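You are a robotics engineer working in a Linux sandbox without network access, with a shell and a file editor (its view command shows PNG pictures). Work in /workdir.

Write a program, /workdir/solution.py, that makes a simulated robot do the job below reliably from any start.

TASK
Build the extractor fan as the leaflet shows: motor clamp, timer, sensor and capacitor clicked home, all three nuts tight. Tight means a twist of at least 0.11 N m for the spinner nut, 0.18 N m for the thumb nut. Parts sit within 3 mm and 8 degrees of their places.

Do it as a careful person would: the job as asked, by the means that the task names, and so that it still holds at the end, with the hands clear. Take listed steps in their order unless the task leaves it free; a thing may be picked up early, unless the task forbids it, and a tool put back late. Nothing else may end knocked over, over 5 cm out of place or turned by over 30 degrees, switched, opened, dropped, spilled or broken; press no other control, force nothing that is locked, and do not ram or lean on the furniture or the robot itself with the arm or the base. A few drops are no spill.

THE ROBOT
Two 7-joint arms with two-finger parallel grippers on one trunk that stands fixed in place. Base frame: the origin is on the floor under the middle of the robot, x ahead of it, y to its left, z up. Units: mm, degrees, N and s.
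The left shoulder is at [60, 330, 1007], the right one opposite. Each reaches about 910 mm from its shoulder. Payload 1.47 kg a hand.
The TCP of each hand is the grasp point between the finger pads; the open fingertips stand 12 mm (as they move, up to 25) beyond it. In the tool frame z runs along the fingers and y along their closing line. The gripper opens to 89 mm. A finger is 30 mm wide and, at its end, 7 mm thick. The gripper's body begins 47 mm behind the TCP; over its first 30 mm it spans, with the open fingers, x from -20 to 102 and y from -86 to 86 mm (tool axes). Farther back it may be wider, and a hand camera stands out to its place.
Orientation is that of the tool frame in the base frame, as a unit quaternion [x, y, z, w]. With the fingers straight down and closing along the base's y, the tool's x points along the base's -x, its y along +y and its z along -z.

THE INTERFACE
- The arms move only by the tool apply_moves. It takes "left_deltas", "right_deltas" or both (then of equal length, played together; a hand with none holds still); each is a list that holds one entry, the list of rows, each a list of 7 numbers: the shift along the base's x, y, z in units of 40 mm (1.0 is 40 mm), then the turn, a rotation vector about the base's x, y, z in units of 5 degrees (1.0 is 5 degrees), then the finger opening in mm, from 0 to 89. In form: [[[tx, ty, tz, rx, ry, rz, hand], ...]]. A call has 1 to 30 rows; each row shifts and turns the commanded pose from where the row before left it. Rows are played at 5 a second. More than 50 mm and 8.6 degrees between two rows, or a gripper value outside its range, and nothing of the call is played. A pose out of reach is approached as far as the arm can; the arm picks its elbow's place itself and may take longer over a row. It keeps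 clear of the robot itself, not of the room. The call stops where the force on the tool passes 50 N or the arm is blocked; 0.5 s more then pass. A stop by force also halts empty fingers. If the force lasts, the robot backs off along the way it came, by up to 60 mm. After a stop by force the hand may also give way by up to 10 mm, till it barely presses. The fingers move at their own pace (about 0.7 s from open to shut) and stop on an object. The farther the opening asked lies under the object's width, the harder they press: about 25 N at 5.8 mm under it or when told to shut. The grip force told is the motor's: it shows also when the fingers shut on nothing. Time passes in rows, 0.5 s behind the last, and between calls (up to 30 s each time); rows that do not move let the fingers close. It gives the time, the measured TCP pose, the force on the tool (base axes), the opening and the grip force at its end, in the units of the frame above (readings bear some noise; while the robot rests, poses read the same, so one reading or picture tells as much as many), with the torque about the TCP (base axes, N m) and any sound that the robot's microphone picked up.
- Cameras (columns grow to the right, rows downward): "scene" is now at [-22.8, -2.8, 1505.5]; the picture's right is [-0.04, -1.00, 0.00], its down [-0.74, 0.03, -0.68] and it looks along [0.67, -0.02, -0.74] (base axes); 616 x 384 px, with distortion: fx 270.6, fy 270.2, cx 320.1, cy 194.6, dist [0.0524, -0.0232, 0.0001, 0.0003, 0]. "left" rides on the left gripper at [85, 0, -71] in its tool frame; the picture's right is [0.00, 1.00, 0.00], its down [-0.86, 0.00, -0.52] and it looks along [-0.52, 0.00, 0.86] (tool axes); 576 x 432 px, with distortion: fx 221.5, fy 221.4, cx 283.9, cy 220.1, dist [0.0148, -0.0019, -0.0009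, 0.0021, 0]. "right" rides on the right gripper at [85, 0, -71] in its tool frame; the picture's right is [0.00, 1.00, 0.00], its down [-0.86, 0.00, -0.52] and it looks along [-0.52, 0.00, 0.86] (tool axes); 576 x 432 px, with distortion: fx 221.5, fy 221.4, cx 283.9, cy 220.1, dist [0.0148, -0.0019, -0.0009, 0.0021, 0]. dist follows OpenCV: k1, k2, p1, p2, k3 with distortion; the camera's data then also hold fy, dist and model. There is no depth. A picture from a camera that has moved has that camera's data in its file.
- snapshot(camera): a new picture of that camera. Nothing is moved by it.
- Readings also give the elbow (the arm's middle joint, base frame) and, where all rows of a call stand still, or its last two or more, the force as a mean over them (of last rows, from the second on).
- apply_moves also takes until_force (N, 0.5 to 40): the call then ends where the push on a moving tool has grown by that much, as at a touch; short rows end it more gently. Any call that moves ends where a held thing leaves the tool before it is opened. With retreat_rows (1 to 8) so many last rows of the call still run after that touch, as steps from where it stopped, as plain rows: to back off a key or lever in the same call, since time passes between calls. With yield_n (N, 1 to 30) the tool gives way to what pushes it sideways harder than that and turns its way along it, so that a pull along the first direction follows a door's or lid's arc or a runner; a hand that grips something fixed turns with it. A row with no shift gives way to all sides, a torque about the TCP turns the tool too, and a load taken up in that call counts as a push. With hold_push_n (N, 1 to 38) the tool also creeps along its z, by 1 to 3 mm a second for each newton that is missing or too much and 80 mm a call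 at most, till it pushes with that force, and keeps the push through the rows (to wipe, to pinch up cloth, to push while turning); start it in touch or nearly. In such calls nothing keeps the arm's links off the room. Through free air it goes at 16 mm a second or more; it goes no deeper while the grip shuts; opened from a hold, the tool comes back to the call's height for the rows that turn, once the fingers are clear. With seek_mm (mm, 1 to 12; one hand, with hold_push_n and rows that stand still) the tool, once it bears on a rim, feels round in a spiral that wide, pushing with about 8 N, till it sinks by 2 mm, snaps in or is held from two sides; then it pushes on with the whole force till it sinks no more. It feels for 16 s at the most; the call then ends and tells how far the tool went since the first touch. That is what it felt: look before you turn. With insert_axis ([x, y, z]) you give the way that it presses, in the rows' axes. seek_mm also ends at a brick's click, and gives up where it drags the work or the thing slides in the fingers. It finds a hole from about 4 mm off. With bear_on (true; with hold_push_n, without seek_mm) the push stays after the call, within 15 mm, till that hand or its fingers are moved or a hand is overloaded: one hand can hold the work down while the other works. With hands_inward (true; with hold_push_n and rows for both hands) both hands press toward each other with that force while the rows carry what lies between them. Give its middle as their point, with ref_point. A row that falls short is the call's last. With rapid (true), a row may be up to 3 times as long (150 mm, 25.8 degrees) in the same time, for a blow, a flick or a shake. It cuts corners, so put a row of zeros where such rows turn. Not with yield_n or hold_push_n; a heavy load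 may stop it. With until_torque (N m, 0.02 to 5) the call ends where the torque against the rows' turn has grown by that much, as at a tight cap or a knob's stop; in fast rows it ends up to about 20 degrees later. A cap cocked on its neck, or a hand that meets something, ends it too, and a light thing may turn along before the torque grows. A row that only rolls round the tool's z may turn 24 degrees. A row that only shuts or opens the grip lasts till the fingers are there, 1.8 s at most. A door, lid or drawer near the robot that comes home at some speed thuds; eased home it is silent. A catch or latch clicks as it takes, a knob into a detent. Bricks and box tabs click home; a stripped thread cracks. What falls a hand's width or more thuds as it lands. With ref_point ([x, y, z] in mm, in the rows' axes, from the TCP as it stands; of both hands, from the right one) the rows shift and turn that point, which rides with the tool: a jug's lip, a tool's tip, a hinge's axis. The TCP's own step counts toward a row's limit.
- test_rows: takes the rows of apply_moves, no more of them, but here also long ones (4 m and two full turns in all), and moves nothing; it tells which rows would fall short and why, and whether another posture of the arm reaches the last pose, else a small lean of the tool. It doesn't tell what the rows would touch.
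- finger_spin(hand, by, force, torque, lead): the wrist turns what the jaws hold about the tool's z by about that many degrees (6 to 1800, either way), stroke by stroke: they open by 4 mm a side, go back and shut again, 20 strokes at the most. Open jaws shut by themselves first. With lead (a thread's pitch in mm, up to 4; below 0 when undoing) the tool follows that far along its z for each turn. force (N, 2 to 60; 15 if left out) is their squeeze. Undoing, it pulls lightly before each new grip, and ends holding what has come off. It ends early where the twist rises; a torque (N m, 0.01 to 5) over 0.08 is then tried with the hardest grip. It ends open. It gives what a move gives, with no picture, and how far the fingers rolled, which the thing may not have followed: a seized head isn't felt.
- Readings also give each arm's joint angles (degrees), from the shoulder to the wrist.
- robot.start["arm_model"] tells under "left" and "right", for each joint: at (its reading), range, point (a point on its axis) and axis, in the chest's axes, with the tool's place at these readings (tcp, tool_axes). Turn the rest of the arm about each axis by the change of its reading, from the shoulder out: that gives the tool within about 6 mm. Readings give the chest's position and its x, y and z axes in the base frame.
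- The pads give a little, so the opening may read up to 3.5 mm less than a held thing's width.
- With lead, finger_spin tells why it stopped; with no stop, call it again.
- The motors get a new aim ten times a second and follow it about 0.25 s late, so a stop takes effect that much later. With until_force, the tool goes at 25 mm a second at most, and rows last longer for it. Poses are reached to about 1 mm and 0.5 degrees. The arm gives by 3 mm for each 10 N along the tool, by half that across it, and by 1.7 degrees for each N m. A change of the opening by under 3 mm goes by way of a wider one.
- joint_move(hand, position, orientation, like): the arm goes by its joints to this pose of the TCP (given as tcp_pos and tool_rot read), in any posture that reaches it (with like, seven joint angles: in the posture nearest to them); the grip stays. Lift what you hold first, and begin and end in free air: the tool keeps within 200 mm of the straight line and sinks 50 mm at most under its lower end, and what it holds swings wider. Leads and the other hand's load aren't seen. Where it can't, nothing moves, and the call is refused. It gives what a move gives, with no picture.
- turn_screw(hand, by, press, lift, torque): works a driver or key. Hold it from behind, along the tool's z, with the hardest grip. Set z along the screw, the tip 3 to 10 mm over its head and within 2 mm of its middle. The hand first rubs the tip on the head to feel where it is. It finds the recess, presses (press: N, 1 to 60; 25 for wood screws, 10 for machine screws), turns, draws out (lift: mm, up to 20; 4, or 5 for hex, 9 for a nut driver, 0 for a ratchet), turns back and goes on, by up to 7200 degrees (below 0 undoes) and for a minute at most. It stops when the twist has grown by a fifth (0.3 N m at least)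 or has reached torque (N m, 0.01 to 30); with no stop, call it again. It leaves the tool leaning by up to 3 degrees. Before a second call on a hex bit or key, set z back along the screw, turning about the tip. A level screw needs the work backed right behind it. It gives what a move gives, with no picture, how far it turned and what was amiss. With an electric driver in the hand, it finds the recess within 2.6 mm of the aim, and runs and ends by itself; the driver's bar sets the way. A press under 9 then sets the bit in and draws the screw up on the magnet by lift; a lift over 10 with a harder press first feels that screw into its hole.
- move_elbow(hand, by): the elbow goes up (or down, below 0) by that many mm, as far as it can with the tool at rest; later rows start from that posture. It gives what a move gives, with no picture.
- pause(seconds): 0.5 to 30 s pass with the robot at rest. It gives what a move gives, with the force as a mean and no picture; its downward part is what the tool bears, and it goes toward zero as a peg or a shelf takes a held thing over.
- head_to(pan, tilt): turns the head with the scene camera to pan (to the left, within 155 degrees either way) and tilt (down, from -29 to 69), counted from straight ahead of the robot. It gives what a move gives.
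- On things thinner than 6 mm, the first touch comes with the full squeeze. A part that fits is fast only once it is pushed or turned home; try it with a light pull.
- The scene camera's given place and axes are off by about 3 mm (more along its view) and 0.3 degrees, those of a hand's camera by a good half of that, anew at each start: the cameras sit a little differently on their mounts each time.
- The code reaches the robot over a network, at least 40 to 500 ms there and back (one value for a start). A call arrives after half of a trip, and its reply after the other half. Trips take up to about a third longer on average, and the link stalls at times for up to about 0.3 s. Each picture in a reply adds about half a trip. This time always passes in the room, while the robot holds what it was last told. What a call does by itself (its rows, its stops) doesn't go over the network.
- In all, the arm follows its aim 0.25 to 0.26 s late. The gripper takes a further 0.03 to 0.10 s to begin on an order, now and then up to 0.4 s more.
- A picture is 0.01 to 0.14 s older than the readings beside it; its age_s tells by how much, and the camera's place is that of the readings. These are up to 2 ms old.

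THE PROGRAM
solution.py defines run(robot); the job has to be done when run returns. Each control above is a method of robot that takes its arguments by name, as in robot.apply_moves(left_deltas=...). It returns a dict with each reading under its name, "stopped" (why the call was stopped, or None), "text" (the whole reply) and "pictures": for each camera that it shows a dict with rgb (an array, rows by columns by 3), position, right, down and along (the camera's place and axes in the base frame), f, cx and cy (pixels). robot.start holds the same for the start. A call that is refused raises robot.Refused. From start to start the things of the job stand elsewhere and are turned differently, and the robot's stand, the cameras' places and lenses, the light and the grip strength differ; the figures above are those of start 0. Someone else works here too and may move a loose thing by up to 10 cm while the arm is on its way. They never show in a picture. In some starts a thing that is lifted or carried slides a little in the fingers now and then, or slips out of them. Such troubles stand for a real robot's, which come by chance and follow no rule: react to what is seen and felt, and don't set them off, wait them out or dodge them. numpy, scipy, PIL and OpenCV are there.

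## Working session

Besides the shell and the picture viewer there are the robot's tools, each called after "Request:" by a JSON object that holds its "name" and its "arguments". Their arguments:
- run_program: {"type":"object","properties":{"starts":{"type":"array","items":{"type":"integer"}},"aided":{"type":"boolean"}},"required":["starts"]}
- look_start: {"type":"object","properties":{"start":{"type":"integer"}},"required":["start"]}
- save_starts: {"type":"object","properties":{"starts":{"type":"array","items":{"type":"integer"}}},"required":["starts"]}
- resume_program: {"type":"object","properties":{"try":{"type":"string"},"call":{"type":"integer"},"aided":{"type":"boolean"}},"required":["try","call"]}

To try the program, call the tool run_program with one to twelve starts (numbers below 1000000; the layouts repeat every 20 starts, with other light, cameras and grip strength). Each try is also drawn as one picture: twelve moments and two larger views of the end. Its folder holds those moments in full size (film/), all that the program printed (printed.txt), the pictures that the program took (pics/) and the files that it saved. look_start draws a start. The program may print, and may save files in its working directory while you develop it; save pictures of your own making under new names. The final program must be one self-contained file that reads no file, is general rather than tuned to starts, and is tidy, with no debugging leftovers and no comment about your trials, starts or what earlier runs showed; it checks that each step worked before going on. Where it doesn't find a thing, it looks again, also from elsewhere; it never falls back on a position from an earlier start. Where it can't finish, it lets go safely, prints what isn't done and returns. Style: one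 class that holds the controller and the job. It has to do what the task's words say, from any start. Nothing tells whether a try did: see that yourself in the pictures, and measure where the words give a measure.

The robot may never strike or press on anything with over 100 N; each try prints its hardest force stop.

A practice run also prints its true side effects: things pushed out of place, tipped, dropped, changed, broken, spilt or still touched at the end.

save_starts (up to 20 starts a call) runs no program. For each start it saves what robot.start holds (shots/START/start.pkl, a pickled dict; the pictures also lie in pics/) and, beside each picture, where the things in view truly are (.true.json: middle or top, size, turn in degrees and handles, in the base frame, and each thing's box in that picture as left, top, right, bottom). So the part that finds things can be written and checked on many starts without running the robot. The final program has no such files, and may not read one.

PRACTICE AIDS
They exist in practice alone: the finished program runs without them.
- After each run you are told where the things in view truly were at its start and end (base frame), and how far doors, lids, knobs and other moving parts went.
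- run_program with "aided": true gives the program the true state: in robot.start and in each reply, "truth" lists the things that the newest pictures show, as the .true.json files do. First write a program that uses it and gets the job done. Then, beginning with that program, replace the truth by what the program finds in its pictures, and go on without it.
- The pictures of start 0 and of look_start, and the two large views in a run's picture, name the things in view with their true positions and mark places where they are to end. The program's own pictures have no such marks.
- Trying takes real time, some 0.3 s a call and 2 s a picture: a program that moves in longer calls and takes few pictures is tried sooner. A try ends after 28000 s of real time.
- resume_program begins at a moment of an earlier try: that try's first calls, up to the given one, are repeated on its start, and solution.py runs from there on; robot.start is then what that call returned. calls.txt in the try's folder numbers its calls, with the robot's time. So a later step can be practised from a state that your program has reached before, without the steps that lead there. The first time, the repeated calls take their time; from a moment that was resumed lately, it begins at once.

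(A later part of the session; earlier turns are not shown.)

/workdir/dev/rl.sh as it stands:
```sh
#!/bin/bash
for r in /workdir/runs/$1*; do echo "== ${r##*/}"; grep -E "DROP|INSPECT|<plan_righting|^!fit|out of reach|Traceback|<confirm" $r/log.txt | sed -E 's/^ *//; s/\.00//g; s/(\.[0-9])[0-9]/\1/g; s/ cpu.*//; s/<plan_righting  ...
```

Request:
{"name": "run_program", "arguments": {"starts": [186,100,102,103,111,113,115,117], "aided": true}}

```text
start 186: the program ran to its end; ended at 565 s after 201 calls; force stops 0; side effects: none; picture: runs/041_start186/film.png
truly, at the start (base frame, mm): fan housing middle [647.0, -129.0, 787.0], turned -2.0 degrees; fan motor middle [702.0, 250.0, 770.0], turned 32.0 degrees; impeller middle [694.0, 89.0, 751.0], turned 43.0 degrees; duct ring middle [524.0, 71.0, 775.0], turned 99.0 degrees; fan grille middle [693.0, -318.0, 751.0], turned -19.0 degrees; motor clamp middle [489.0, 202.0, 753.0], turned -124.0 degrees; timer module middle [518.0, -276.0, 758.0], turned -49.0 degrees; humidity sensor middle [444.0, -549.0, 758.0], turned -175.0 degrees; capacitor middle [518.0, -374.0, 760.0], turned 153.0 degrees; spinner nut middle [465.0, -172.0, 748.0], turned 113.0 degrees; thumb nut middle [515.0, -504.0, 748.0], turned 2.0 degrees; thumb nut middle [601.0, -464.0, 748.0], turned 87.0 degrees
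truly, at the end (base frame, mm): fan housing middle [638.0, -133.0, 787.0], turned -2.0 degrees; fan motor middle [604.0, -132.0, 776.0], turned -92.0 degrees; impeller middle [694.0, 89.0, 751.0], turned 43.0 degrees; duct ring middle [527.0, 72.0, 775.0], turned 100.0 degrees; fan grille middle [693.0, -318.0, 751.0], turned -19.0 degrees; motor clamp middle [525.0, 82.0, 753.0], turned -170.0 degrees; timer module middle [518.0, -276.0, 758.0], turned -49.0 degrees; humidity sensor middle [444.0, -549.0, 758.0], turned -175.0 degrees; capacitor middle [518.0, -374.0, 760.0], turned 153.0 degrees; spinner nut middle [465.0, -172.0, 748.0], turned 113.0 degrees; thumb nut middle [515.0, -504.0, 748.0], turned 2.0 degrees; thumb nut middle [601.0, -464.0, 748.0], turned 87.0 degrees
no way was found to take up the fallen motor clamp
no way was found to take up the fallen motor clamp
no way was found to take up the fallen motor clamp
STOP

start 100: the program ran to its end; ended at 239 s after 88 calls; force stops 0; side effects: none; picture: runs/041_start100/film.png
truly, at the start (base frame, mm): fan housing middle [685.0, -146.0, 787.0], turned -92.0 degrees; fan motor middle [564.0, 22.0, 770.0], turned 174.0 degrees; impeller middle [749.0, 49.0, 751.0], turned 121.0 degrees; duct ring middle [731.0, 285.0, 775.0], turned -156.0 degrees; fan grille middle [811.0, -381.0, 751.0], turned 92.0 degrees; motor clamp middle [602.0, 184.0, 753.0], turned 175.0 degrees; timer module middle [644.0, -434.0, 758.0], turned 10.0 degrees; humidity sensor middle [539.0, -197.0, 758.0], turned 43.0 degrees; capacitor middle [779.0, -529.0, 760.0], turned 155.0 degrees; spinner nut middle [730.0, 139.0, 748.0], turned 78.0 degrees; thumb nut middle [594.0, -308.0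, 748.0], turned -153.0 degrees; thumb nut middle [694.0, -335.0, 748.0], turned 65.0 degrees
truly, at the end (base frame, mm): fan housing middle [685.0, -146.0, 787.0], turned -92.0 degrees; fan motor middle [662.0, -92.0, 769.0], turned 113.0 degrees; impeller middle [749.0, 49.0, 751.0], turned 121.0 degrees; duct ring middle [731.0, 285.0, 775.0], turned -156.0 degrees; fan grille middle [811.0, -381.0, 751.0], turned 92.0 degrees; motor clamp middle [602.0, 184.0, 753.0], turned 175.0 degrees; timer module middle [644.0, -434.0, 758.0], turned 10.0 degrees; humidity sensor middle [539.0, -197.0, 758.0], turned 43.0 degrees; capacitor middle [779.0, -529.0, 760.0], turned 155.0 degrees; spinner nut middle [730.0, 139.0, 748.0], turned 78.0 degrees; thumb nut middle [594.0, -308.0, 748.0], turned -153.0 degrees; thumb nut middle [694.0, -335.0, 748.0], turned 65.0 degrees; fan leaflet middle [1013.0, -185.0, 873.0], turned -88.0 degrees
no way was found to take up the fallen motor
the motor has to be taken another way
the motor has to be taken another way
STOP

start 102: the program ran to its end; ended at 1240 s after 432 calls; force stops 0; side effects: none; picture: runs/041_start102/film.png
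truly, at the start (base frame, mm): fan housing middle [597.0, -96.0, 787.0], turned -82.0 degrees; fan motor middle [466.0, 268.0, 770.0], turned 4.0 degrees; impeller middle [677.0, 109.0, 751.0], turned -101.0 degrees; duct ring middle [704.0, 316.0, 775.0], turned -166.0 degrees; fan grille middle [747.0, -359.0, 751.0], turned 88.0 degrees; motor clamp middle [509.0, 88.0, 753.0], turned -68.0 degrees; timer module middle [546.0, -345.0, 758.0], turned -72.0 degrees; humidity sensor middle [714.0, -583.0, 758.0], turned -154.0 degrees; capacitor middle [634.0, -500.0, 760.0], turned 55.0 degrees; spinner nut middle [564.0, 221.0, 748.0], turned -133.0 degrees; thumb nut middle [776.0, -155.0, 748.0], turned 93.0 degrees; thumb nut middle [516.0, -405.0, 748.0], turned -29.0 degrees
truly, at the end (base frame, mm): fan housing middle [598.0, -97.0, 787.0], turned -82.0 degrees; fan motor middle [593.0, -64.0, 776.0], turned -82.0 degrees; impeller middle [593.0, -64.0, 785.0], turned 96.0 degrees; duct ring middle [593.0, -64.0, 781.0], turned 177.0 degrees; fan grille middle [604.0, -108.0, 827.0], turned 98.0 degrees; motor clamp middle [593.0, -63.0, 759.0], turned -172.0 degrees; timer module middle [654.0, -164.0, 765.0], turned -82.0 degrees; humidity sensor middle [714.0, -583.0, 758.0], turned -154.0 degrees; capacitor middle [634.0, -500.0, 760.0], turned 55.0 degrees; spinner nut middle [564.0, 221.0, 748.0], turned -133.0 degrees; thumb nut middle [776.0, -155.0, 748.0], turned 93.0 degrees; thumb nut middle [516.0, -405.0, 748.0], turned -29.0 degrees; fan leaflet middle [937.0, -5.0, 873.0], turned -98.0 degrees
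the fallen grille was not found
STOP

start 103: the program ran to its end; ended at 915 s after 376 calls; force stops 0; side effects: extractor duct was dropped, not set down; extractor motor was dropped, not set down; extractor grille was dropped, not set down; picture: runs/041_start103/film.png
truly, at the start (base frame, mm): fan housing middle [631.0, -143.0, 787.0], turned 85.0 degrees; fan motor middle [499.0, 25.0, 770.0], turned 20.0 degrees; impeller middle [741.0, 112.0, 751.0], turned 131.0 degrees; duct ring middle [696.0, 337.0, 775.0], turned -66.0 degrees; fan grille middle [607.0, -404.0, 751.0], turned 106.0 degrees; motor clamp middle [574.0, 346.0, 753.0], turned -100.0 degrees; timer module middle [846.0, -385.0, 758.0], turned 38.0 degrees; humidity sensor middle [522.0, -529.0, 758.0], turned -136.0 degrees; capacitor middle [814.0, -498.0, 760.0], turned -127.0 degrees; spinner nut middle [591.0, 19.0, 748.0], turned -107.0 degrees; thumb nut middle [516.0, -234.0, 748.0], turned 83.0 degrees; thumb nut middle [730.0, -310.0, 748.0], turned 12.0 degrees
truly, at the end (base frame, mm): fan housing middle [632.0, -143.0, 787.0], turned 85.0 degrees; fan motor middle [630.0, -176.0, 776.0], turned -5.0 degrees; impeller middle [630.0, -176.0, 785.0], turned 85.0 degrees; duct ring middle [630.0, -177.0, 781.0], turned -79.0 degrees; fan grille middle [630.0, -176.0, 827.0], turned 85.0 degrees; motor clamp middle [629.0, -177.0, 759.0], turned 175.0 degrees; timer module middle [592.0, -65.0, 764.0], turned 85.0 degrees; humidity sensor middle [522.0, -529.0, 758.0], turned -136.0 degrees; capacitor middle [814.0, -498.0, 760.0], turned -127.0 degrees; spinner nut middle [580.0, 11.0, 748.0], turned -108.0 degrees; thumb nut middle [516.0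, -234.0, 748.0], turned 83.0 degrees; thumb nut middle [730.0, -310.0, 748.0], turned 12.0 degrees
the timer slipped out of the fingers
the right arm was stopped: stopped in row 1 (right hand): the held thing left the tool; the commanded pose is now the measured one
ALL

start 111: the program ran to its end; ended at 995 s after 400 calls; force stops 0; side effects: none; picture: runs/041_start111/film.png
truly, at the start (base frame, mm): fan housing middle [647.0, -156.0, 787.0], turned 117.0 degrees; fan motor middle [458.0, -248.0, 770.0], turned 40.0 degrees; impeller middle [724.0, 41.0, 751.0], turned -172.0 degrees; duct ring middle [710.0, 278.0, 775.0], turned -138.0 degrees; fan grille middle [695.0, -404.0, 751.0], turned 17.0 degrees; motor clamp middle [484.0, 79.0, 753.0], turned 136.0 degrees; timer module middle [567.0, -365.0, 758.0], turned 138.0 degrees; humidity sensor middle [474.0, -100.0, 758.0], turned 149.0 degrees; capacitor middle [436.0, -376.0, 760.0], turned 145.0 degrees; spinner nut middle [467.0, 155.0, 748.0], turned -39.0 degrees; thumb nut middle [527.0, -477.0, 748.0], turned -90.0 degrees; thumb nut middle [856.0, -469.0, 748.0], turned 26.0 degrees
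truly, at the end (base frame, mm): fan housing middle [647.0, -156.0, 787.0], turned 117.0 degrees; fan motor middle [663.0, -186.0, 776.0], turned 117.0 degrees; impeller middle [663.0, -186.0, 785.0], turned 177.0 degrees; duct ring middle [663.0, -186.0, 781.0], turned -145.0 degrees; fan grille middle [663.0, -185.0, 827.0], turned 117.0 degrees; motor clamp middle [663.0, -186.0, 759.0], turned 117.0 degrees; timer module middle [573.0, -111.0, 764.0], turned -64.0 degrees; humidity sensor middle [474.0, -100.0, 758.0], turned 149.0 degrees; capacitor middle [436.0, -376.0, 760.0], turned 145.0 degrees; spinner nut middle [467.0, 155.0, 748.0], turned -39.0 degrees; thumb nut middle [527.0, -477.0, 748.0], turned -90.0 degrees; thumb nut middle [856.0, -469.0, 748.0], turned 26.0 degrees
the fingers did not close on the motor
the motor is not where it was
ALL

start 113: the program ran to its end; ended at 791 s after 273 calls; force stops 0; side effects: none; picture: runs/041_start113/film.png
truly, at the start (base frame, mm): fan housing middle [497.0, 13.0, 787.0], turned 100.0 degrees; fan motor middle [738.0, 44.0, 770.0], turned -75.0 degrees; impeller middle [666.0, -80.0, 751.0], turned 70.0 degrees; duct ring middle [667.0, 332.0, 775.0], turned 88.0 degrees; fan grille middle [693.0, -250.0, 751.0], turned 67.0 degrees; motor clamp middle [474.0, 194.0, 753.0], turned -116.0 degrees; timer module middle [457.0, -308.0, 758.0], turned -126.0 degrees; humidity sensor middle [784.0, -502.0, 758.0], turned -134.0 degrees; capacitor middle [465.0, -150.0, 760.0], turned -66.0 degrees; spinner nut middle [624.0, 59.0, 748.0], turned 82.0 degrees; thumb nut middle [650.0, -406.0, 748.0], turned -10.0 degrees; thumb nut middle [521.0, -389.0, 748.0], turned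 -29.0 degrees
truly, at the end (base frame, mm): fan housing middle [497.0, 12.0, 787.0], turned 100.0 degrees; fan motor middle [503.0, -22.0, 776.0], turned -169.0 degrees; impeller middle [665.0, -75.0, 751.0], turned 105.0 degrees; duct ring middle [667.0, 332.0, 775.0], turned 88.0 degrees; fan grille middle [693.0, -250.0, 751.0], turned 67.0 degrees; motor clamp middle [503.0, -21.0, 759.0], turned 100.0 degrees; timer module middle [438.0, 77.0, 764.0], turned -79.0 degrees; humidity sensor middle [784.0, -502.0, 758.0], turned -134.0 degrees; capacitor middle [465.0, -150.0, 760.0], turned -66.0 degrees; spinner nut middle [624.0, 59.0, 748.0], turned 82.0 degrees; thumb nut middle [650.0, -406.0, 748.0], turned -10.0 degrees; thumb nut middle [521.0, -389.0, 748.0], turned -29.0 degrees; fan leaflet middle [927.0, -56.0, 873.0], turned -89.0 degrees
the fingers did not close on the impeller
the fingers did not close on the impeller
the fingers did not close on the impeller
STOP

start 115: the program ran to its end; ended at 674 s after 305 calls; force stops 0; side effects: none; picture: runs/041_start115/film.png
truly, at the start (base frame, mm): fan housing middle [649.0, -25.0, 787.0], turned 90.0 degrees; fan motor middle [482.0, -273.0, 770.0], turned 2.0 degrees; impeller middle [480.0, -59.0, 751.0], turned 31.0 degrees; duct ring middle [758.0, 295.0, 775.0], turned -106.0 degrees; fan grille middle [690.0, -297.0, 751.0], turned -152.0 degrees; motor clamp middle [481.0, 252.0, 753.0], turned 74.0 degrees; timer module middle [493.0, -167.0, 758.0], turned -86.0 degrees; humidity sensor middle [501.0, -363.0, 758.0], turned 115.0 degrees; capacitor middle [527.0, -492.0, 760.0], turned -17.0 degrees; spinner nut middle [769.0, 180.0, 748.0],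 turned -43.0 degrees; thumb nut middle [631.0, -424.0, 748.0], turned 176.0 degrees; thumb nut middle [734.0, -177.0, 748.0], turned 35.0 degrees
truly, at the end (base frame, mm): fan housing middle [649.0, -26.0, 787.0], turned 90.0 degrees; fan motor middle [650.0, -60.0, 776.0], turned 90.0 degrees; impeller middle [650.0, -60.0, 785.0], turned 30.0 degrees; duct ring middle [649.0, -58.0, 781.0], turned -79.0 degrees; fan grille middle [650.0, -59.0, 827.0], turned -90.0 degrees; motor clamp middle [649.0, -60.0, 759.0], turned 90.0 degrees; timer module middle [603.0, 49.0, 764.0], turned -89.0 degrees; humidity sensor middle [501.0, -363.0, 758.0], turned 115.0 degrees; capacitor middle [527.0, -492.0, 760.0], turned -17.0 degrees; spinner nut middle [769.0, 180.0, 748.0], turned -43.0 degrees; thumb nut middle [631.0, -424.0, 748.0], turned 176.0 degrees; thumb nut middle [734.0, -177.0, 748.0], turned 35.0 degrees
drop: the fingers did not close on the grille
the grille is not where it was
ALL

start 117: the program ran to its end; ended at 221 s after 71 calls; force stops 0; side effects: none; picture: runs/041_start117/film.png
truly, at the start (base frame, mm): fan housing middle [624.0, -97.0, 787.0], turned -86.0 degrees; fan motor middle [502.0, 162.0, 770.0], turned -81.0 degrees; impeller middle [478.0, -25.0, 751.0], turned 99.0 degrees; duct ring middle [710.0, 127.0, 775.0], turned -33.0 degrees; fan grille middle [507.0, -401.0, 751.0], turned -94.0 degrees; motor clamp middle [518.0, 81.0, 753.0], turned -107.0 degrees; timer module middle [759.0, -105.0, 758.0], turned -161.0 degrees; humidity sensor middle [545.0, -292.0, 758.0], turned 162.0 degrees; capacitor middle [698.0, -335.0, 760.0], turned -62.0 degrees; spinner nut middle [507.0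, 277.0, 748.0], turned -17.0 degrees; thumb nut middle [484.0, -177.0, 748.0], turned 38.0 degrees; thumb nut middle [617.0, -449.0, 748.0], turned 12.0 degrees
truly, at the end (base frame, mm): fan housing middle [621.0, -96.0, 787.0], turned -84.0 degrees; fan motor middle [590.0, -24.0, 781.0], turned -176.0 degrees; impeller middle [478.0, -25.0, 751.0], turned 99.0 degrees; duct ring middle [710.0, 127.0, 775.0], turned -33.0 degrees; fan grille middle [507.0, -401.0, 751.0], turned -94.0 degrees; motor clamp middle [518.0, 81.0, 753.0], turned -107.0 degrees; timer module middle [759.0, -105.0, 758.0], turned -161.0 degrees; humidity sensor middle [545.0, -292.0, 758.0], turned 162.0 degrees; capacitor middle [698.0, -335.0, 760.0], turned -62.0 degrees; spinner nut middle [507.0, 277.0, 748.0], turned -17.0 degrees; thumb nut middle [484.0, -177.0, 748.0], turned 38.0 degrees; thumb nut middle [617.0, -449.0, 748.0], turned 12.0 degrees
no way was found to take up the fallen motor
no way was found to take up the fallen motor
no way was found to take up the fallen motor
STOP
```

```bash
cd /workdir/runs; for s in 186 100 102 113 117; do echo == $s; grep -E "DROP|INSPECT|<plan_righting|^ *!(fit)" 041_start$s/log.txt | sed -E 's/ +/ /g; s/cpu.*//' | cut -c1-170 | tail -9; done; echo; grep -E "LOW timer|snap|pop|TRUTH .*timer" 041_start102/log.txt | sed -E 's/ +/ /g' | cut -c1-230; grep -c DROP 041_*/log.txt
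```

```text
== 186
 INSPECT motor clamp True 151 [522.62, 81.83, 751.06] 175.56 true [[[525.00 82.00 753.00] -170.00 180]] 
!fit RuntimeError('no way was found to take up the fallen motor clamp')
 INSPECT motor clamp False 161 true [[[525.00 82.00 753.00] -170.00 180]] 
 INSPECT motor clamp True 179 [520.42, 83.66, 749.82] 1.80 true [[[525.00 82.00 753.00] -170.00 180]] 
!fit RuntimeError('no way was found to take up the fallen motor clamp')
 INSPECT motor clamp True 189 [520.39, 83.56, 749.59] 0.91 true [[[525.00 82.00 753.00] -170.00 180]] 
!fit RuntimeError('no way was found to take up the fallen motor clamp')
 INSPECT motor clamp True 199 [520.48, 83.34, 749.51] 1.47 true [[[525.00 82.00 753.00] -170.00 180]] 
!fit RuntimeError('no way was found to take up the fallen motor clamp')
== 100
 INSPECT motor True 48 [655.51, -74.46, 768.58] 84.72 true [[[662.00 -92.00 769.00] 113.00 84]] 
 <plan_righting Plan(motor right w40 g<-13.7 -0.0 13.2 y180.0 t100.0> -> <571.4 49.3 759.6 y97.4 t90.0>)
!fit RuntimeError('the motor has to be taken another way')
 INSPECT motor True 64 [655.28, -74.72, 768.37] 84.36 true [[[662.00 -92.00 769.00] 113.00 84]] 
 <plan_righting Plan(motor right w40 g<-13.7 -0.0 13.2 y180.0 t100.0> -> <560.0 64.1 759.6 y-22.6 t90.0>)
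!fit RuntimeError('the motor has to be taken another way')
 INSPECT motor True 80 [655.81, -74.43, 768.02] 84.62 true [[[662.00 -92.00 769.00] 113.00 84]] 
 <plan_righting Plan(motor right w40 g<-13.7 -0.0 13.2 y180.0 t100.0> -> <560.0 64.1 759.6 y-22.6 t90.0>)
!fit RuntimeError('the motor has to be taken another way')
== 102
 <plan_righting Plan(duct ring right w5.5 g<10.7 50.9 78.5 y180.0 t140.0> -> <550.0 100.0 740.0 y121.3 t0.0>)
 INSPECT duct ring True 329 [547.89, 101.73, 774.84] 0.32 true [[[550.00 102.00 775.00] -169.00 180]] 
DROP grille 8 9 <593.1 -65.3 892.8 y-156.7 t179.6> <598.0 -98.9 740.0 y-81.7 t0.0>
 INSPECT grille False 376 true [[[604.00 -108.00 827.00] 98.00 1]] 
 INSPECT grille False 385 true [[[604.00 -108.00 827.00] 98.00 1]] 
 INSPECT grille False 399 true [[[604.00 -108.00 827.00] 98.00 1]] 
 INSPECT grille False 408 true [[[604.00 -108.00 827.00] 98.00 1]] 
 INSPECT grille False 423 true [[[604.00 -108.00 827.00] 98.00 1]] 
 INSPECT grille False 432 true [[[604.00 -108.00 827.00] 98.00 1]] 
== 113
 INSPECT impeller True 226 [664.37, -75.28, 762.79] 0.18 true [[[665.00 -75.00 751.00] 105.00 180]] 
 <plan_righting Plan(impeller right w30 g<-0.0 -0.0 38.7 y45.0 t180.0> -> <610.0 -520.0 740.0 y115.9 t0.0>)
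!fit RuntimeError('the fingers did not close on the impeller')
 INSPECT impeller True 245 [664.45, -75.15, 762.8] 0.22 true [[[665.00 -75.00 751.00] 105.00 180]] 
 <plan_righting Plan(impeller right w30 g<-0.0 -0.0 38.7 y45.0 t180.0> -> <610.0 -520.0 740.0 y115.9 t0.0>)
!fit RuntimeError('the fingers did not close on the impeller')
 INSPECT impeller True 263 [664.6, -75.15, 762.89] 0.11 true [[[665.00 -75.00 751.00] 105.00 180]] 
 <plan_righting Plan(impeller right w30 g<0.0 -0.0 38.7 y105.0 t180.0> -> <610.0 -520.0 740.0 y55.9 t0.0>)
!fit RuntimeError('the fingers did not close on the impeller')
== 117
DROP motor 9 12 <602.9 -26.3 895.0 y-159.8 t179.6> <624.7 -97.4 740.0 y-85.7 t0.0>
 INSPECT motor True 39 [594.56, -22.17, 761.79] 15.36 true [[[590.00 -24.00 781.00] -176.00 16]] 
!fit RuntimeError('no way was found to take up the fallen motor')
 INSPECT motor True 49 [594.93, -22.04, 761.72] 16.31 true [[[590.00 -24.00 781.00] -176.00 16]] 
!fit RuntimeError('no way was found to take up the fallen motor')
 INSPECT motor True 59 [594.77, -22.2, 761.76] 15.72 true [[[590.00 -24.00 781.00] -176.00 16]] 
!fit RuntimeError('no way was found to take up the fallen motor')
 INSPECT motor True 69 [594.54, -22.11, 761.86] 15.44 true [[[590.00 -24.00 781.00] -176.00 16]] 
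!fit RuntimeError('no way was found to take up the fallen motor')

 TRUTH differs timer [546.00 -345.00 758.00] -72.00 0
 TRUTH differs timer [546.00 -345.00 758.00] -72.00 0
 TRUTH differs timer [546.00 -345.00 758.00] -72.00 0
 TRUTH differs timer [546.00 -345.00 758.00] -72.00 0
 TRUTH differs timer [546.00 -345.00 758.00] -72.00 0
 TRUTH differs timer [546.00 -345.00 758.00] -72.00 0
 TRUTH differs timer [546.00 -345.00 758.00] -72.00 0
 TRUTH differs timer [546.00 -345.00 758.00] -72.00 0
 TRUTH differs timer [546.00 -345.00 758.00] -72.00 0
 TRUTH differs timer [546.00 -345.00 758.00] -72.00 0
 TRUTH differs timer [546.00 -345.00 758.00] -72.00 0
 TRUTH differs timer [546.00 -345.00 758.00] -72.00 0
 TRUTH differs timer [546.00 -345.00 758.00] -72.00 0
 TRUTH differs timer [546.00 -345.00 758.00] -72.00 0
 TRUTH differs timer [546.00 -345.00 758.00] -72.00 0
 TRUTH differs timer [546.00 -345.00 758.00] -72.00 0
 TRUTH differs timer [546.00 -345.00 758.00] -72.00 0
 TRUTH differs timer [546.00 -345.00 758.00] -72.00 0
 .177 apply t490 r n10 p[589.3, -62.7, 773.7] F[-0.1, -0.8, -0.2] M-0.02 o54.8 q[2, 42, 30, 97, -27, 48, 35] {'stopped': "TOUCH 10", 'heard': 'snap'}
 TRUTH differs timer [546.00 -345.00 758.00] -72.00 0
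 LOW timer <-0.3 -0.2 7.4 y0.1 t0.3> True
 LOW timer <-0.2 -0.4 4.7 y0.2 t0.6> True
 .200 apply t534 r n8 p[653.7, -162.0, 791.4] F[-1.8, 1.3, -3.0] M0.04 o25.9 q[2, 42, 18, 89, -15, 52, 106] {'stopped': "TOUCH 8", 'heard': 'snap'}
 LOW timer <0.3 0.4 1.9 y0.3 t0.5> True
 TRUTH [[fan housing [598.00 -97.00 787.00] -82.00 0 [740.00 834.00]] [timer module [654.00 -164.00 765.00] -82.00 1 [746.00 783.00]]]
041_start100/log.txt:1
041_start102/log.txt:5
041_start103/log.txt:5
041_start111/log.txt:5
041_start113/log.txt:3
041_start115/log.txt:4
041_start117/log.txt:1
041_start186/log.txt:2
```

```bash
cd /workdir/dev; ls; wc -l src/*.py; cat mk.sh
```

```text
base.py
cam.py
colstat.py
exp1.py
exp2.py
exp3.py
exp4.py
exp5.py
exp6.py
exp7.py
exp8.py
exp9.py
fing.py
fing2.py
fith.py
fith2.py
fitp.py
hooks.py
hpar.pkl
hpar2.pkl
layouts.py
lg.sh
link.py
lv.py
mask89.npy
mk.sh
mont.py
pp.sh
rect.py
res.py
ring_side.png
rl.sh
run1.py
run2.py
run3.py
run4.py
run5.py
run6.py
scenes0.png
scenes1.png
solution_022.py
solution_035.py
solution_039.py
src
src_bak1
src_bak2
src_bak3
src_bak4
src_bak5
src_bak6
src_bak7
st.sh
t.png
t1.py
t10.py
t11.py
t12.py
t13.py
t14.py
t15.py
t16.py
t17.py
t2.png
t2.py
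t3.py
t4.py
t5.py
t5b.py
t6.py
t7.py
t8.py
t9.py
tdet.py
tempty.py
tg.sh
tplan.py
trough.py
vis.py
  173 src/1_geometry.py
  199 src/2_models.py
  352 src/3_vision.py
  970 src/4_builder.py
 1694 total
#!/bin/bash
cd /workdir/dev; cat src/[1-9]_*.py > ../solution.py
[ "$1" = final ] || cat hooks.py >> ../solution.py
python3 -m py_compile ../solution.py && wc -l ../solution.py
```

```bash
cd /workdir/dev; cat src/4_builder.py | sed -n 1,420p
```

```text
# ---------------------------------------------------------------- the controller and the job

TABLE_HEIGHT, TRAVEL_HEIGHT = 740, 120
PARKED = {"left": tool_pose((400, 680, 1020), 225), "right": tool_pose((400, -680, 1020), 135)}
EASY_POSTURE = [-46, 12, 0, 108, 0, 60, 0]
LOOKOUTS = [(("left", 595, 260), ("right", 595, -330)), (("left", 500, 80), ("right", 520, -520)),
            (("left", 600, 450), ("right", 620, -130))]
SEAT_LEANS, TABLE_LEANS = (0, 8, 16), (0, 8, 16, 24, 32, 40, 48)
PITCH, SWIVEL = 1.0, 160
FEELING = [(0, 0), (0, 0), (1.2, 0), (-1.2, 0), (0, 1.2), (0, -1.2), (2.4, 0), (-2.4, 0)]

# One move of a thing: by which hand, held how (the tool in the thing's frame), and to which pose.
Plan = namedtuple("Plan", "name hand pinch grasp goal")


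class FanBuilder:
    """Drives the robot and builds the fan. A step that goes wrong raises RuntimeError."""

    def __init__(self, robot):
        self.robot, self.readings = robot, robot.start
        self.opening = dict.fromkeys(SHOULDERS, 89)
        self.bias = {hand: (np.zeros(3), np.eye(3)) for hand in SHOULDERS}
        self.mount = {}          # each hand's camera in its tool frame
        self.level = {}          # what is to be added to the heights that this camera tells
        self.away = set(SHOULDERS)  # the hands that are not parked
        self.cramped = set()     # the arms that fell short of a pose
        self.table = None        # the cells of the map that lie on the table
        self.loose = {}          # the poses of what stands on the table
        self.fitted = {}         # the poses in the housing of what sits in it
        self.fallen = set()      # the parts that may lie anywhere, in any attitude, or hemmed in
        self.held = None         # the plan of what is in a hand
        self.in_hand = None      # its pose in the tool frame
        self.snaps = self.pops = 0  # how often a catch was heard to take, and to let go
        self.tight = set()
        self.done = []

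    # ------------------------------------------------------------ moving

    def command(self, control, **arguments):
        self.readings = getattr(self.robot, control)(**arguments)
        heard = str(self.readings.get("heard"))
        self.snaps, self.pops = self.snaps + heard.count("snap"), self.pops + heard.count("pop")

    def reading(self, hand):
        frame = pose(self.readings[hand + "_tcp_pos"])
        frame[:3, :3] = Rotation.from_quat(self.readings[hand + "_tool_rot"]).as_matrix()
        return frame

    def tool(self, hand):
        """The tool's pose in the frame in which its camera measures."""
        frame, (shift, turn) = self.reading(hand), self.bias[hand]
        frame[:3, 3] += shift
        frame[:3, :3] = turn @ frame[:3, :3]
        return frame

    def rows(self, hand, poses):
        poses = [self.tool(hand), *poses]
        return [[*map(float, (b[:3, 3] - a[:3, 3]) / 40), *map(float, turn_between(a, b) / 5), self.opening[hand]]
                for a, b in zip(poses, poses[1:])]

    def play(self, hand, poses, **options):
        """Leads the tool through the poses, and tells whether a touch stopped it."""
        rows = self.rows(hand, poses)
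        for first in range(0, len(rows), 30):
            self.command("apply_moves", **{hand + "_deltas": [rows[first:first + 30]]}, **options)
            if self.held and self.readings[self.held.hand + "_opening"] < self.held.pinch.width * 0.85 - 2:
                name, self.held, self.in_hand = self.held.name, None, None
                self.fallen |= {name} & set(PARTS)
                raise RuntimeError(f"the {name} slipped out of the fingers")
            if any("out of reach" in key for key in self.readings):
                self.cramped.add(hand)
                raise RuntimeError(f"the {hand} arm fell short")
            if self.readings["stopped"]:
                if "until_force" not in options:
                    raise RuntimeError(f"the {hand} arm was stopped: {self.readings['stopped']}")
                return True
        return False

    def line(self, hand, start, goal, step):
        """Poses from start to goal, turning the way round that the last joint allows."""
        yaws = [bearing(hand, end[:3, 3]) + roll(hand, end) for end in (start, goal)]
        joint = self.readings[hand + "_joint angles"][6] * (1 if hand == "left" else -1)
        if norm(turn_between(start, self.tool(hand))) < 5:
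            yaws[0] += 360 * round((180 + joint - roll(hand, start)) / 360)
        if norm(turn_between(start, goal)) < 5:
            yaws[1] = yaws[0] + wrapped(yaws[1] - yaws[0])
        leans = [pose(yaw=-heading(end)) @ end for end in (start, goal)]
        shift, lean = goal[:3, 3] - start[:3, 3], turn_between(*leans)
        count = int(max(norm(shift) / step, (abs(yaws[1] - yaws[0]) + norm(lean)) / 8)) + 1
        leans[0][:3, 3] = 0
        return [pose(start[:3, 3] + share * shift, yaws[0] + share * (yaws[1] - yaws[0]))
                @ pose(turn=share * lean) @ leans[0] for share in np.arange(1, count + 1) / count]

    def holds(self, hand):
        return self.held is not None and self.held.hand == hand

    def bulk(self, hand):
        """Points on a hand and its load, in the tool frame."""
        load = placed(KINDS[self.held.name].prisms, self.in_hand) if self.holds(hand) else []
        edges = [contour(prism, np.zeros(3), 15)[:, :3] for prism in load]
        return np.vstack([hand_surface(self.opening[hand]), *edges])

    def route(self, hand, start, goal, step=40):
        """A line, drawn towards the shoulder wherever it is out of reach or near the leaflet.

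        A steep lean is taken, and given up, on the spot.
        """
        points, poses = self.bulk(hand), [start]
        leaflet = self.prisms(LEAFLET) if LEAFLET in self.loose else []
        stops = [start, *(tool_pose(end[:3, 3], heading(end)) for end in (start, goal)
                          if tilt(end) < STEEP and abs(wrapped(heading(goal) - heading(start))) > 40), goal]
        for tool in [tool for leg in zip(stops, stops[1:]) for tool in self.line(hand, *leg, step)]:
            back = pose(yaw=bearing(hand, tool[:3, 3]))[:3, 0] * -4
            for _ in range(100):
                if stretch(hand, tool) < FULL_STRETCH and all(
                        distances(prism, carried(tool, points)).min() > 8 for prism in leaflet):
                    break
                tool = pose(back) @ tool
            jump = tool[:3, 3] - poses[-1][:3, 3]
            count = int(norm(jump) / (1.15 * step)) + 1
            poses += [pose(-jump * left / count) @ tool for left in reversed(range(count))]
        return poses[1:]

    def move(self, hand, goal, step=40, **options):
        poses = self.route(hand, self.tool(hand), goal, step)
        return self.play(hand, poses + poses[-1:], **options)

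    def above(self, hand, tool):
        """The pose straight over this one in which the hand and its load pass over everything."""
        bottom = carried(tool, np.vstack([hand_surface(0), self.bulk(hand)]))[:, 2].min()
        extra = sum(0.8 * PARTS[name].radius for name in self.fallen if not self.held)
        return raised(tool, max(0, TABLE_HEIGHT + TRAVEL_HEIGHT + extra - bottom))

    def can_visit(self, hand, stops):
        """Whether the arm, as it stands, can come down on each of the poses in turn, and rise again."""
        poses = [self.above(hand, self.tool(hand))]
        for stop in stops:
            top = self.above(hand, stop)
            poses += self.route(hand, poses[-1], top)[::-5][::-1] + [stop, top]
        reply = self.robot.test_rows(**{hand + "_deltas": [self.rows(hand, poses)[:30]]})
        return not any("fall short" in key for key in reply)

    def rise(self, hand):
        tool = self.tool(hand)
        top = self.above(hand, tool)
        if top[2, 3] > tool[2, 3] + 5:
            self.move(hand, top, 25)

    def travel(self, hand, goal):
        """Takes a hand to the place over a goal, once the other hand is out of the way."""
        for other in self.away - {hand}:
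            self.park(other)
        if hand in self.cramped or abs(self.readings[hand + "_joint angles"][2]) > 100:
            self.park(hand)
        self.away.add(hand)
        self.rise(hand)
        if not self.holds(hand):
            self.opening[hand] = 89
        self.move(hand, self.above(hand, goal))

    def park(self, hand):
        """Takes a hand aside, and its arm back into an easy posture."""
        place = PARKED[hand]
        try:
            self.rise(hand)
            self.move(hand, place)
        except RuntimeError as mishap:
            if "fell short" not in str(mishap) or self.tool(hand)[2, 3] < TABLE_HEIGHT + TRAVEL_HEIGHT + 20:
                raise
        if abs(np.subtract(self.readings[hand + "_joint angles"], EASY_POSTURE)).max() > 40:
            self.command("joint_move", hand=hand, position=place[:3, 3].tolist(), like=EASY_POSTURE,
                         orientation=Rotation.from_matrix(place[:3, :3]).as_quat().tolist())
        self.cramped.discard(hand)
        self.away.discard(hand)

    def withdraw(self):
        for hand in sorted(self.away):
            self.park(hand)

    def settle(self, hand, goal, point):
        """Comes down in steps that work off the arm's slack, till `point` in the tool is over the goal."""
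        for step, height in enumerate((4, 2.5, 1, 0)):
            tool = self.tool(hand)
            shift = (raised(goal, height) - tool @ point)[:3, 3]
            if step and norm(shift[:2]) < 0.6:
                return
            aim = pose(shift) @ tool if step else raised(goal, height) @ inv(point)
            self.play(hand, self.line(hand, tool, aim, 15) + [aim])

    def lower(self, hand, depth, force, step=3, aside=(0, 0)):
        """Goes straight down, at first also a little aside, and tells whether a touch stopped the hand."""
        tool = pose((*aside, 0)) @ self.tool(hand)
        return self.play(hand, self.line(hand, tool, raised(tool, -depth), step), until_force=force)

    def grip(self, hand, opening):
        self.opening[hand] = min(89, round(opening))
        self.play(hand, [self.tool(hand)] * 2)
        return self.readings[hand + "_opening"]

    # ------------------------------------------------------------ seeing

    def prisms(self, name):
        """The prisms of a thing on the table; the housing comes with what sits in it."""
        return placed(self.model(name), self.loose[name])

    def model(self, name):
        inner = self.fitted.items() if name == HOUSING else ()
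        return KINDS[name].prisms + [prism for part, seat in inner for prism in placed(PARTS[part].prisms, seat)]

    def load(self):
        if self.held is None:
            return []
        return placed(KINDS[self.held.name].prisms, self.tool(self.held.hand) @ self.in_hand)

    def surroundings(self, position, reach, without=None):
        """The prisms of the things on the table near a position."""
        return [prism for name, frame in self.loose.items()
                if name != without and norm(frame[:2, 3] - position[:2]) < reach + KINDS[name].radius
                for prism in self.prisms(name)]

    def look(self, hand):
        """A view from a hand's camera; the first one also finds that camera's true place."""
        picture = self.robot.snapshot(camera=hand)["pictures"][hand]
        tool, reading = raised(camera_pose(picture), self.level.get(hand, 0)) @ inv(CAMERA_MOUNT), self.reading(hand)
        self.bias[hand] = tool[:3, 3] - reading[:3, 3], tool[:3, :3] @ reading[:3, :3].T
        opening = self.readings[hand + "_opening"]
        if hand not in self.mount:
            def edges(_, motion):
                lines = pad_edges(opening).reshape(-1, 3, 3) @ tool[:3, :3].T
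                lines[:, 0] = carried(motion, lines[:, 0] + tool[:3, 3])
                return lines.reshape(-1, 9), np.full((len(lines), 3), 50.0)

            motion, agreement = align([make_view(picture, tool @ CAMERA_MOUNT, [])], edges, tool,
                                      (3, 3, 3, 0, 0, 0), (8, 6, 3, 2, 1.5, 1.5))
            if agreement > 0.6:
                self.mount[hand] = inv(motion @ tool) @ tool @ CAMERA_MOUNT
        return make_view(picture, tool @ self.mount.get(hand, CAMERA_MOUNT), [(tool, finger_blocks(opening))])

    def measure(self, views, prisms, guess, spread, others, frame=None, radii=(8, 5, 3, 2, 1.5)):
        """The pose near the guess at which prisms fit the views' edges, and the share that fits."""
        motion, agreement = align(views, lambda view, moved: visible_edges(view, placed(prisms, moved @ guess), others),
                                  guess if frame is None else frame, spread, radii)
        return motion @ guess, agreement

    def refine(self, name, views, shift=4, lift=0):
        """Measures a thing on the table anew, and tells whether it is about where it was."""
        kind, guess = KINDS[name], self.loose[name]
        others = self.surroundings(guess[:3, 3], kind.radius + 60, name) + self.load()
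        others += self.prisms(name)[len(kind.prisms):]
        spread = (shift, shift, lift, 0, 0, 0 if kind.period == ROUND else 60 * shift / kind.radius)
        found, agreement = self.measure(views, kind.prisms, guess, spread, others, upright(guess, guess[2, 3]))
        if agreement > 0.4:
            self.loose[name] = found
        return agreement > 0.4

    def review(self, views, focus=None):
        """Checks that the things in sight are where they were, and seeks those that are not."""
        for view in views:
            lay_on_table(view, TABLE_HEIGHT)
        if self.table is None:
            self.table = table_outline(views)
        free = [view.seen & self.table for view in views]

        def strike_out(prisms):
            for view, usable in zip(views, free):
                usable &= ~covered(prisms, view, TABLE_HEIGHT)

        if self.load():
            strike_out(self.load())
        names = [name for name in sorted(KINDS, key=lambda name: -KINDS[name].radius)
                 if name not in {*self.fitted, *self.fallen, self.held and self.held.name}]
        for name in [name for name in names if name in self.loose]:
            if max(share_seen(self.prisms(name), *pair, TABLE_HEIGHT) for pair in zip(views, free)) > 0.6:
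                score, found = best_match(self.model(name), [self.loose[name]], views, free, TABLE_HEIGHT, 4)
                if name == focus != HOUSING and score > 0.4:
                    score, found = detect(self.model(name), KINDS[name], views, free, TABLE_HEIGHT, [found[:3, 3]])
                if name == focus and score > 0.55:
                    self.loose[name] = found
                if score <= 0.55 and not self.refine(name, views[-2:]):
                    del self.loose[name]
                    continue
            strike_out(self.prisms(name))
        for name in [name for name in names if name not in self.loose]:
            kind = KINDS[name]
            count = 2 if kind.radius > 100 else 3 if kind.radius > 40 else 7
            places = likely_places(kind, views, free, TABLE_HEIGHT, count)
            score, found = detect(self.model(name), kind, views, free, TABLE_HEIGHT, places)
            if score > 0.6:
                self.loose[name] = found
                self.refine(name, views[-2:])
                strike_out(self.prisms(name))

    def overviews(self):
        """Yields views of the whole table, each time from other places."""
        self.withdraw()
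        self.command("head_to", pan=0, tilt=47)
        picture = self.robot.snapshot(camera="scene")["pictures"]["scene"]
        scene = make_view(picture, camera_pose(picture),
                          [(self.tool(hand), finger_blocks(89) + BODY_BLOCKS) for hand in SHOULDERS])
        for lookouts in LOOKOUTS:
            views = [scene]
            for hand, x, y in lookouts:
                self.travel(hand, tool_pose((x, y, TABLE_HEIGHT + 330), 180, 25))
                views.append(self.look(hand))
            self.review(views)
            yield views

    def survey(self, wanted):
        """Looks over the table till the wanted things are found."""
        if not (set(wanted) <= set(self.loose) or any(set(wanted) <= set(self.loose) for _ in self.overviews())):
            raise RuntimeError("not found: " + ", ".join(name for name in wanted if name not in self.loose))

    def scene(self, place, reach):
        """The table top and the known things near a place."""
        return [table_prism(self.table, TABLE_HEIGHT)] + self.surroundings(place, reach)

    def inspect(self, name, place, expected):
        """Looks at a place from four sides, and tells whether a part lies there in any attitude."""
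        kind, views = PARTS[name], []
        hand = min(SHOULDERS, key=lambda hand: norm(SHOULDERS[hand] - place))
        if hand not in self.level:
            self.find_level(hand)
        for turn in (45, 135, 225, 315):
            self.travel(hand, tool_pose(place, bearing(hand, place) + turn) @ pose((50, 0, -30)))
            views.append(self.look(hand))
            lay_on_table(views[-1], TABLE_HEIGHT)
        if norm(self.loose[HOUSING][:3, 3] - place) < 200:
            self.refine(HOUSING, views)
        scene, cells = self.scene(place, 200), norm((map_points(0) - place)[..., :2], axis=2) < 60
        place = next(stray_places(kind, views, scene, cells, TABLE_HEIGHT))
        support, middle, fits = colour_support(kind, views, scene, place), pose(middle_of(kind)), []
        found = any_attitude(kind, support, place)
        standing = [upright(found @ middle, TABLE_HEIGHT),
                    detect(kind.prisms, kind, views, [view.seen for view in views], TABLE_HEIGHT,
                           [(*place[:2], TABLE_HEIGHT)])[1]]
        for guess, turn in [*product([found], (0, 180, 90, -90)), *product(standing, (0, 180))]:
            guess = guess @ turned_over(kind, turn)
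            frame, agreement = self.measure(views, kind.prisms, guess, (2, 2, 2, 6, 6, 6 * (kind.period != ROUND)),
                                            scene, guess @ middle, (3, 2, 1.5, 1.5))
            if agreement > 0.33 and support(frame) > 0.12 and lowest(kind.prisms, frame) > TABLE_HEIGHT - 6:
                mark = mark_contrast(MARKS[name], views, scene, frame) if name in MARKS else 0
                fits.append((agreement + support(frame) / 2 + 2 * mark + 0.05 * frame[:3, 2] @ expected[:3, 2], frame))
        if not fits and kind.radius > FLAT and support(found) > 0.5:  # shading can hide a large part's edges
            fits.append((0, found))
        if fits:
            frame = max(fits, key=lambda fit: fit[0])[1]
            uphill = np.degrees(np.arctan2(frame[2, 1], frame[2, 0]))
            self.loose[name] = frame @ pose(yaw=uphill * (kind.period == ROUND))
        return bool(fits)

    def seek(self, name):
        """Finds a fallen part: where it was last laid, or else wherever its colour shows."""
        kind, expected = PARTS[name], self.loose.pop(name, None)
        if expected is not None and self.inspect(name, carried(expected, middle_of(kind)), expected):
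            return
        for views in self.overviews():
            near = np.any([norm((map_points(0) - point)[..., :2], axis=2) < 900 for point in SHOULDERS.values()], 0)
            places = stray_places(kind, views, self.scene(np.zeros(3), np.inf), self.table & near, TABLE_HEIGHT)
            if any(self.inspect(name, place, np.eye(4)) for place in islice(places, 2)):
                return
        raise RuntimeError(f"the fallen {name} was not found")

    # ------------------------------------------------------------ planning

    def strain(self, hand, tool, opening, obstacles):
        """How awkward a pose of the tool is; endless if it is out of reach or meets something."""
        reach, turn = stretch(hand, raised(tool, 35)), abs(roll(hand, tool) - 180)
        points, gap = carried(tool, hand_surface(min(89, round(opening)))), 12
        if (not 230 < reach < FULL_STRETCH - 3 or turn > (145 if tilt(tool) > STEEP else 45)
                or points[:, 2].min() < TABLE_HEIGHT):
            return np.inf
        for prism, low, high in obstacles:
            near = points[((points > low) & (points < high)).all(1)]
            if len(near):
                gap = min(gap, distances(prism, near).min() - (10 if high[2] > TABLE_HEIGHT + 200 else 0))
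        return np.inf if gap < 2 else max(0, reach - 600) / 40 + turn / 360 + (12 - gap) ** 2 / 100

    def obstacles(self, place, name=None):
        """The prisms near a place, with boxes round them; of a thing to be held there, only the housing counts."""
        own = placed(self.model(name), place) if name == HOUSING else []
        return boxed(self.surroundings(place[:3, 3], 300, name) + own)

    def plan(self, name, start, goal, period, leans):
        """The easiest way to take a thing from start to goal, or to the goal turned by periods."""
        here, there = self.obstacles(start, name), self.obstacles(goal, name)
        least, best = np.inf, None
        for lean, hand, pinch in product(leans, SHOULDERS, KINDS[name].pinches):
            if lean / 16 >= least:
                break
            grasps = {way: grasp_pose(pinch, way, lean) for way in pinch.directions}
            taking = {way: self.strain(hand, start @ grasp, pinch.width + 18, here) for way, grasp in grasps.items()}
            if min(taking.values()) >= least:
                continue
            giving = {way: self.strain(hand, goal @ grasp, pinch.width + 10, there) for way, grasp in grasps.items()}
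            for first, last in product(grasps, grasps):
                cost = lean / 16 + taking[first] + giving[last]
                if (last - first) % period == 0 and cost < least:
                    least, best = cost, Plan(name, hand, pinch, grasps[first], goal @ pose(yaw=last - first))
        return best

    def seat(self, name):
        return self.loose[HOUSING] @ pose(PARTS[name].seat)

    def plan_to_seat(self, name, start):
        return self.plan(name, start, self.seat(name), PARTS[name].period, SEAT_LEANS)

    def free_spots(self, name, start, keep_clear=()):
        """Empty places on the table for a part, the handiest for both its next moves first."""
        radius = PARTS[name].radius
        margin = cv2.distanceTransform(np.pad(self.table, 1).astype(np.uint8), cv2.DIST_L2, 3)[1:-1, 1:-1] * CELL
        margin = margin[::8, ::8] - radius
        spots, margin = map_points(TABLE_HEIGHT)[::8, ::8][margin > 35], margin[margin > 35]
        things = [prism for other in self.loose if other != name for prism in self.prisms(other)]
        gap = np.min([distances(prism, spots + (0, 0, 3)) for prism in things + list(keep_clear)], 0) - radius
        cost = np.maximum(0, 60 - gap) / 20 + np.maximum(0, 130 - margin) / 60
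        cost += norm(spots - start[:3, 3], axis=1) / 400
        for end in (start, self.seat(name)):
            shoulder = min(SHOULDERS.values(), key=lambda shoulder: norm(shoulder - end[:3, 3]))
            cost += np.maximum(0, norm((spots - shoulder)[:, :2], axis=1) - 650) / 40
        cost[gap < 12] = np.inf
```

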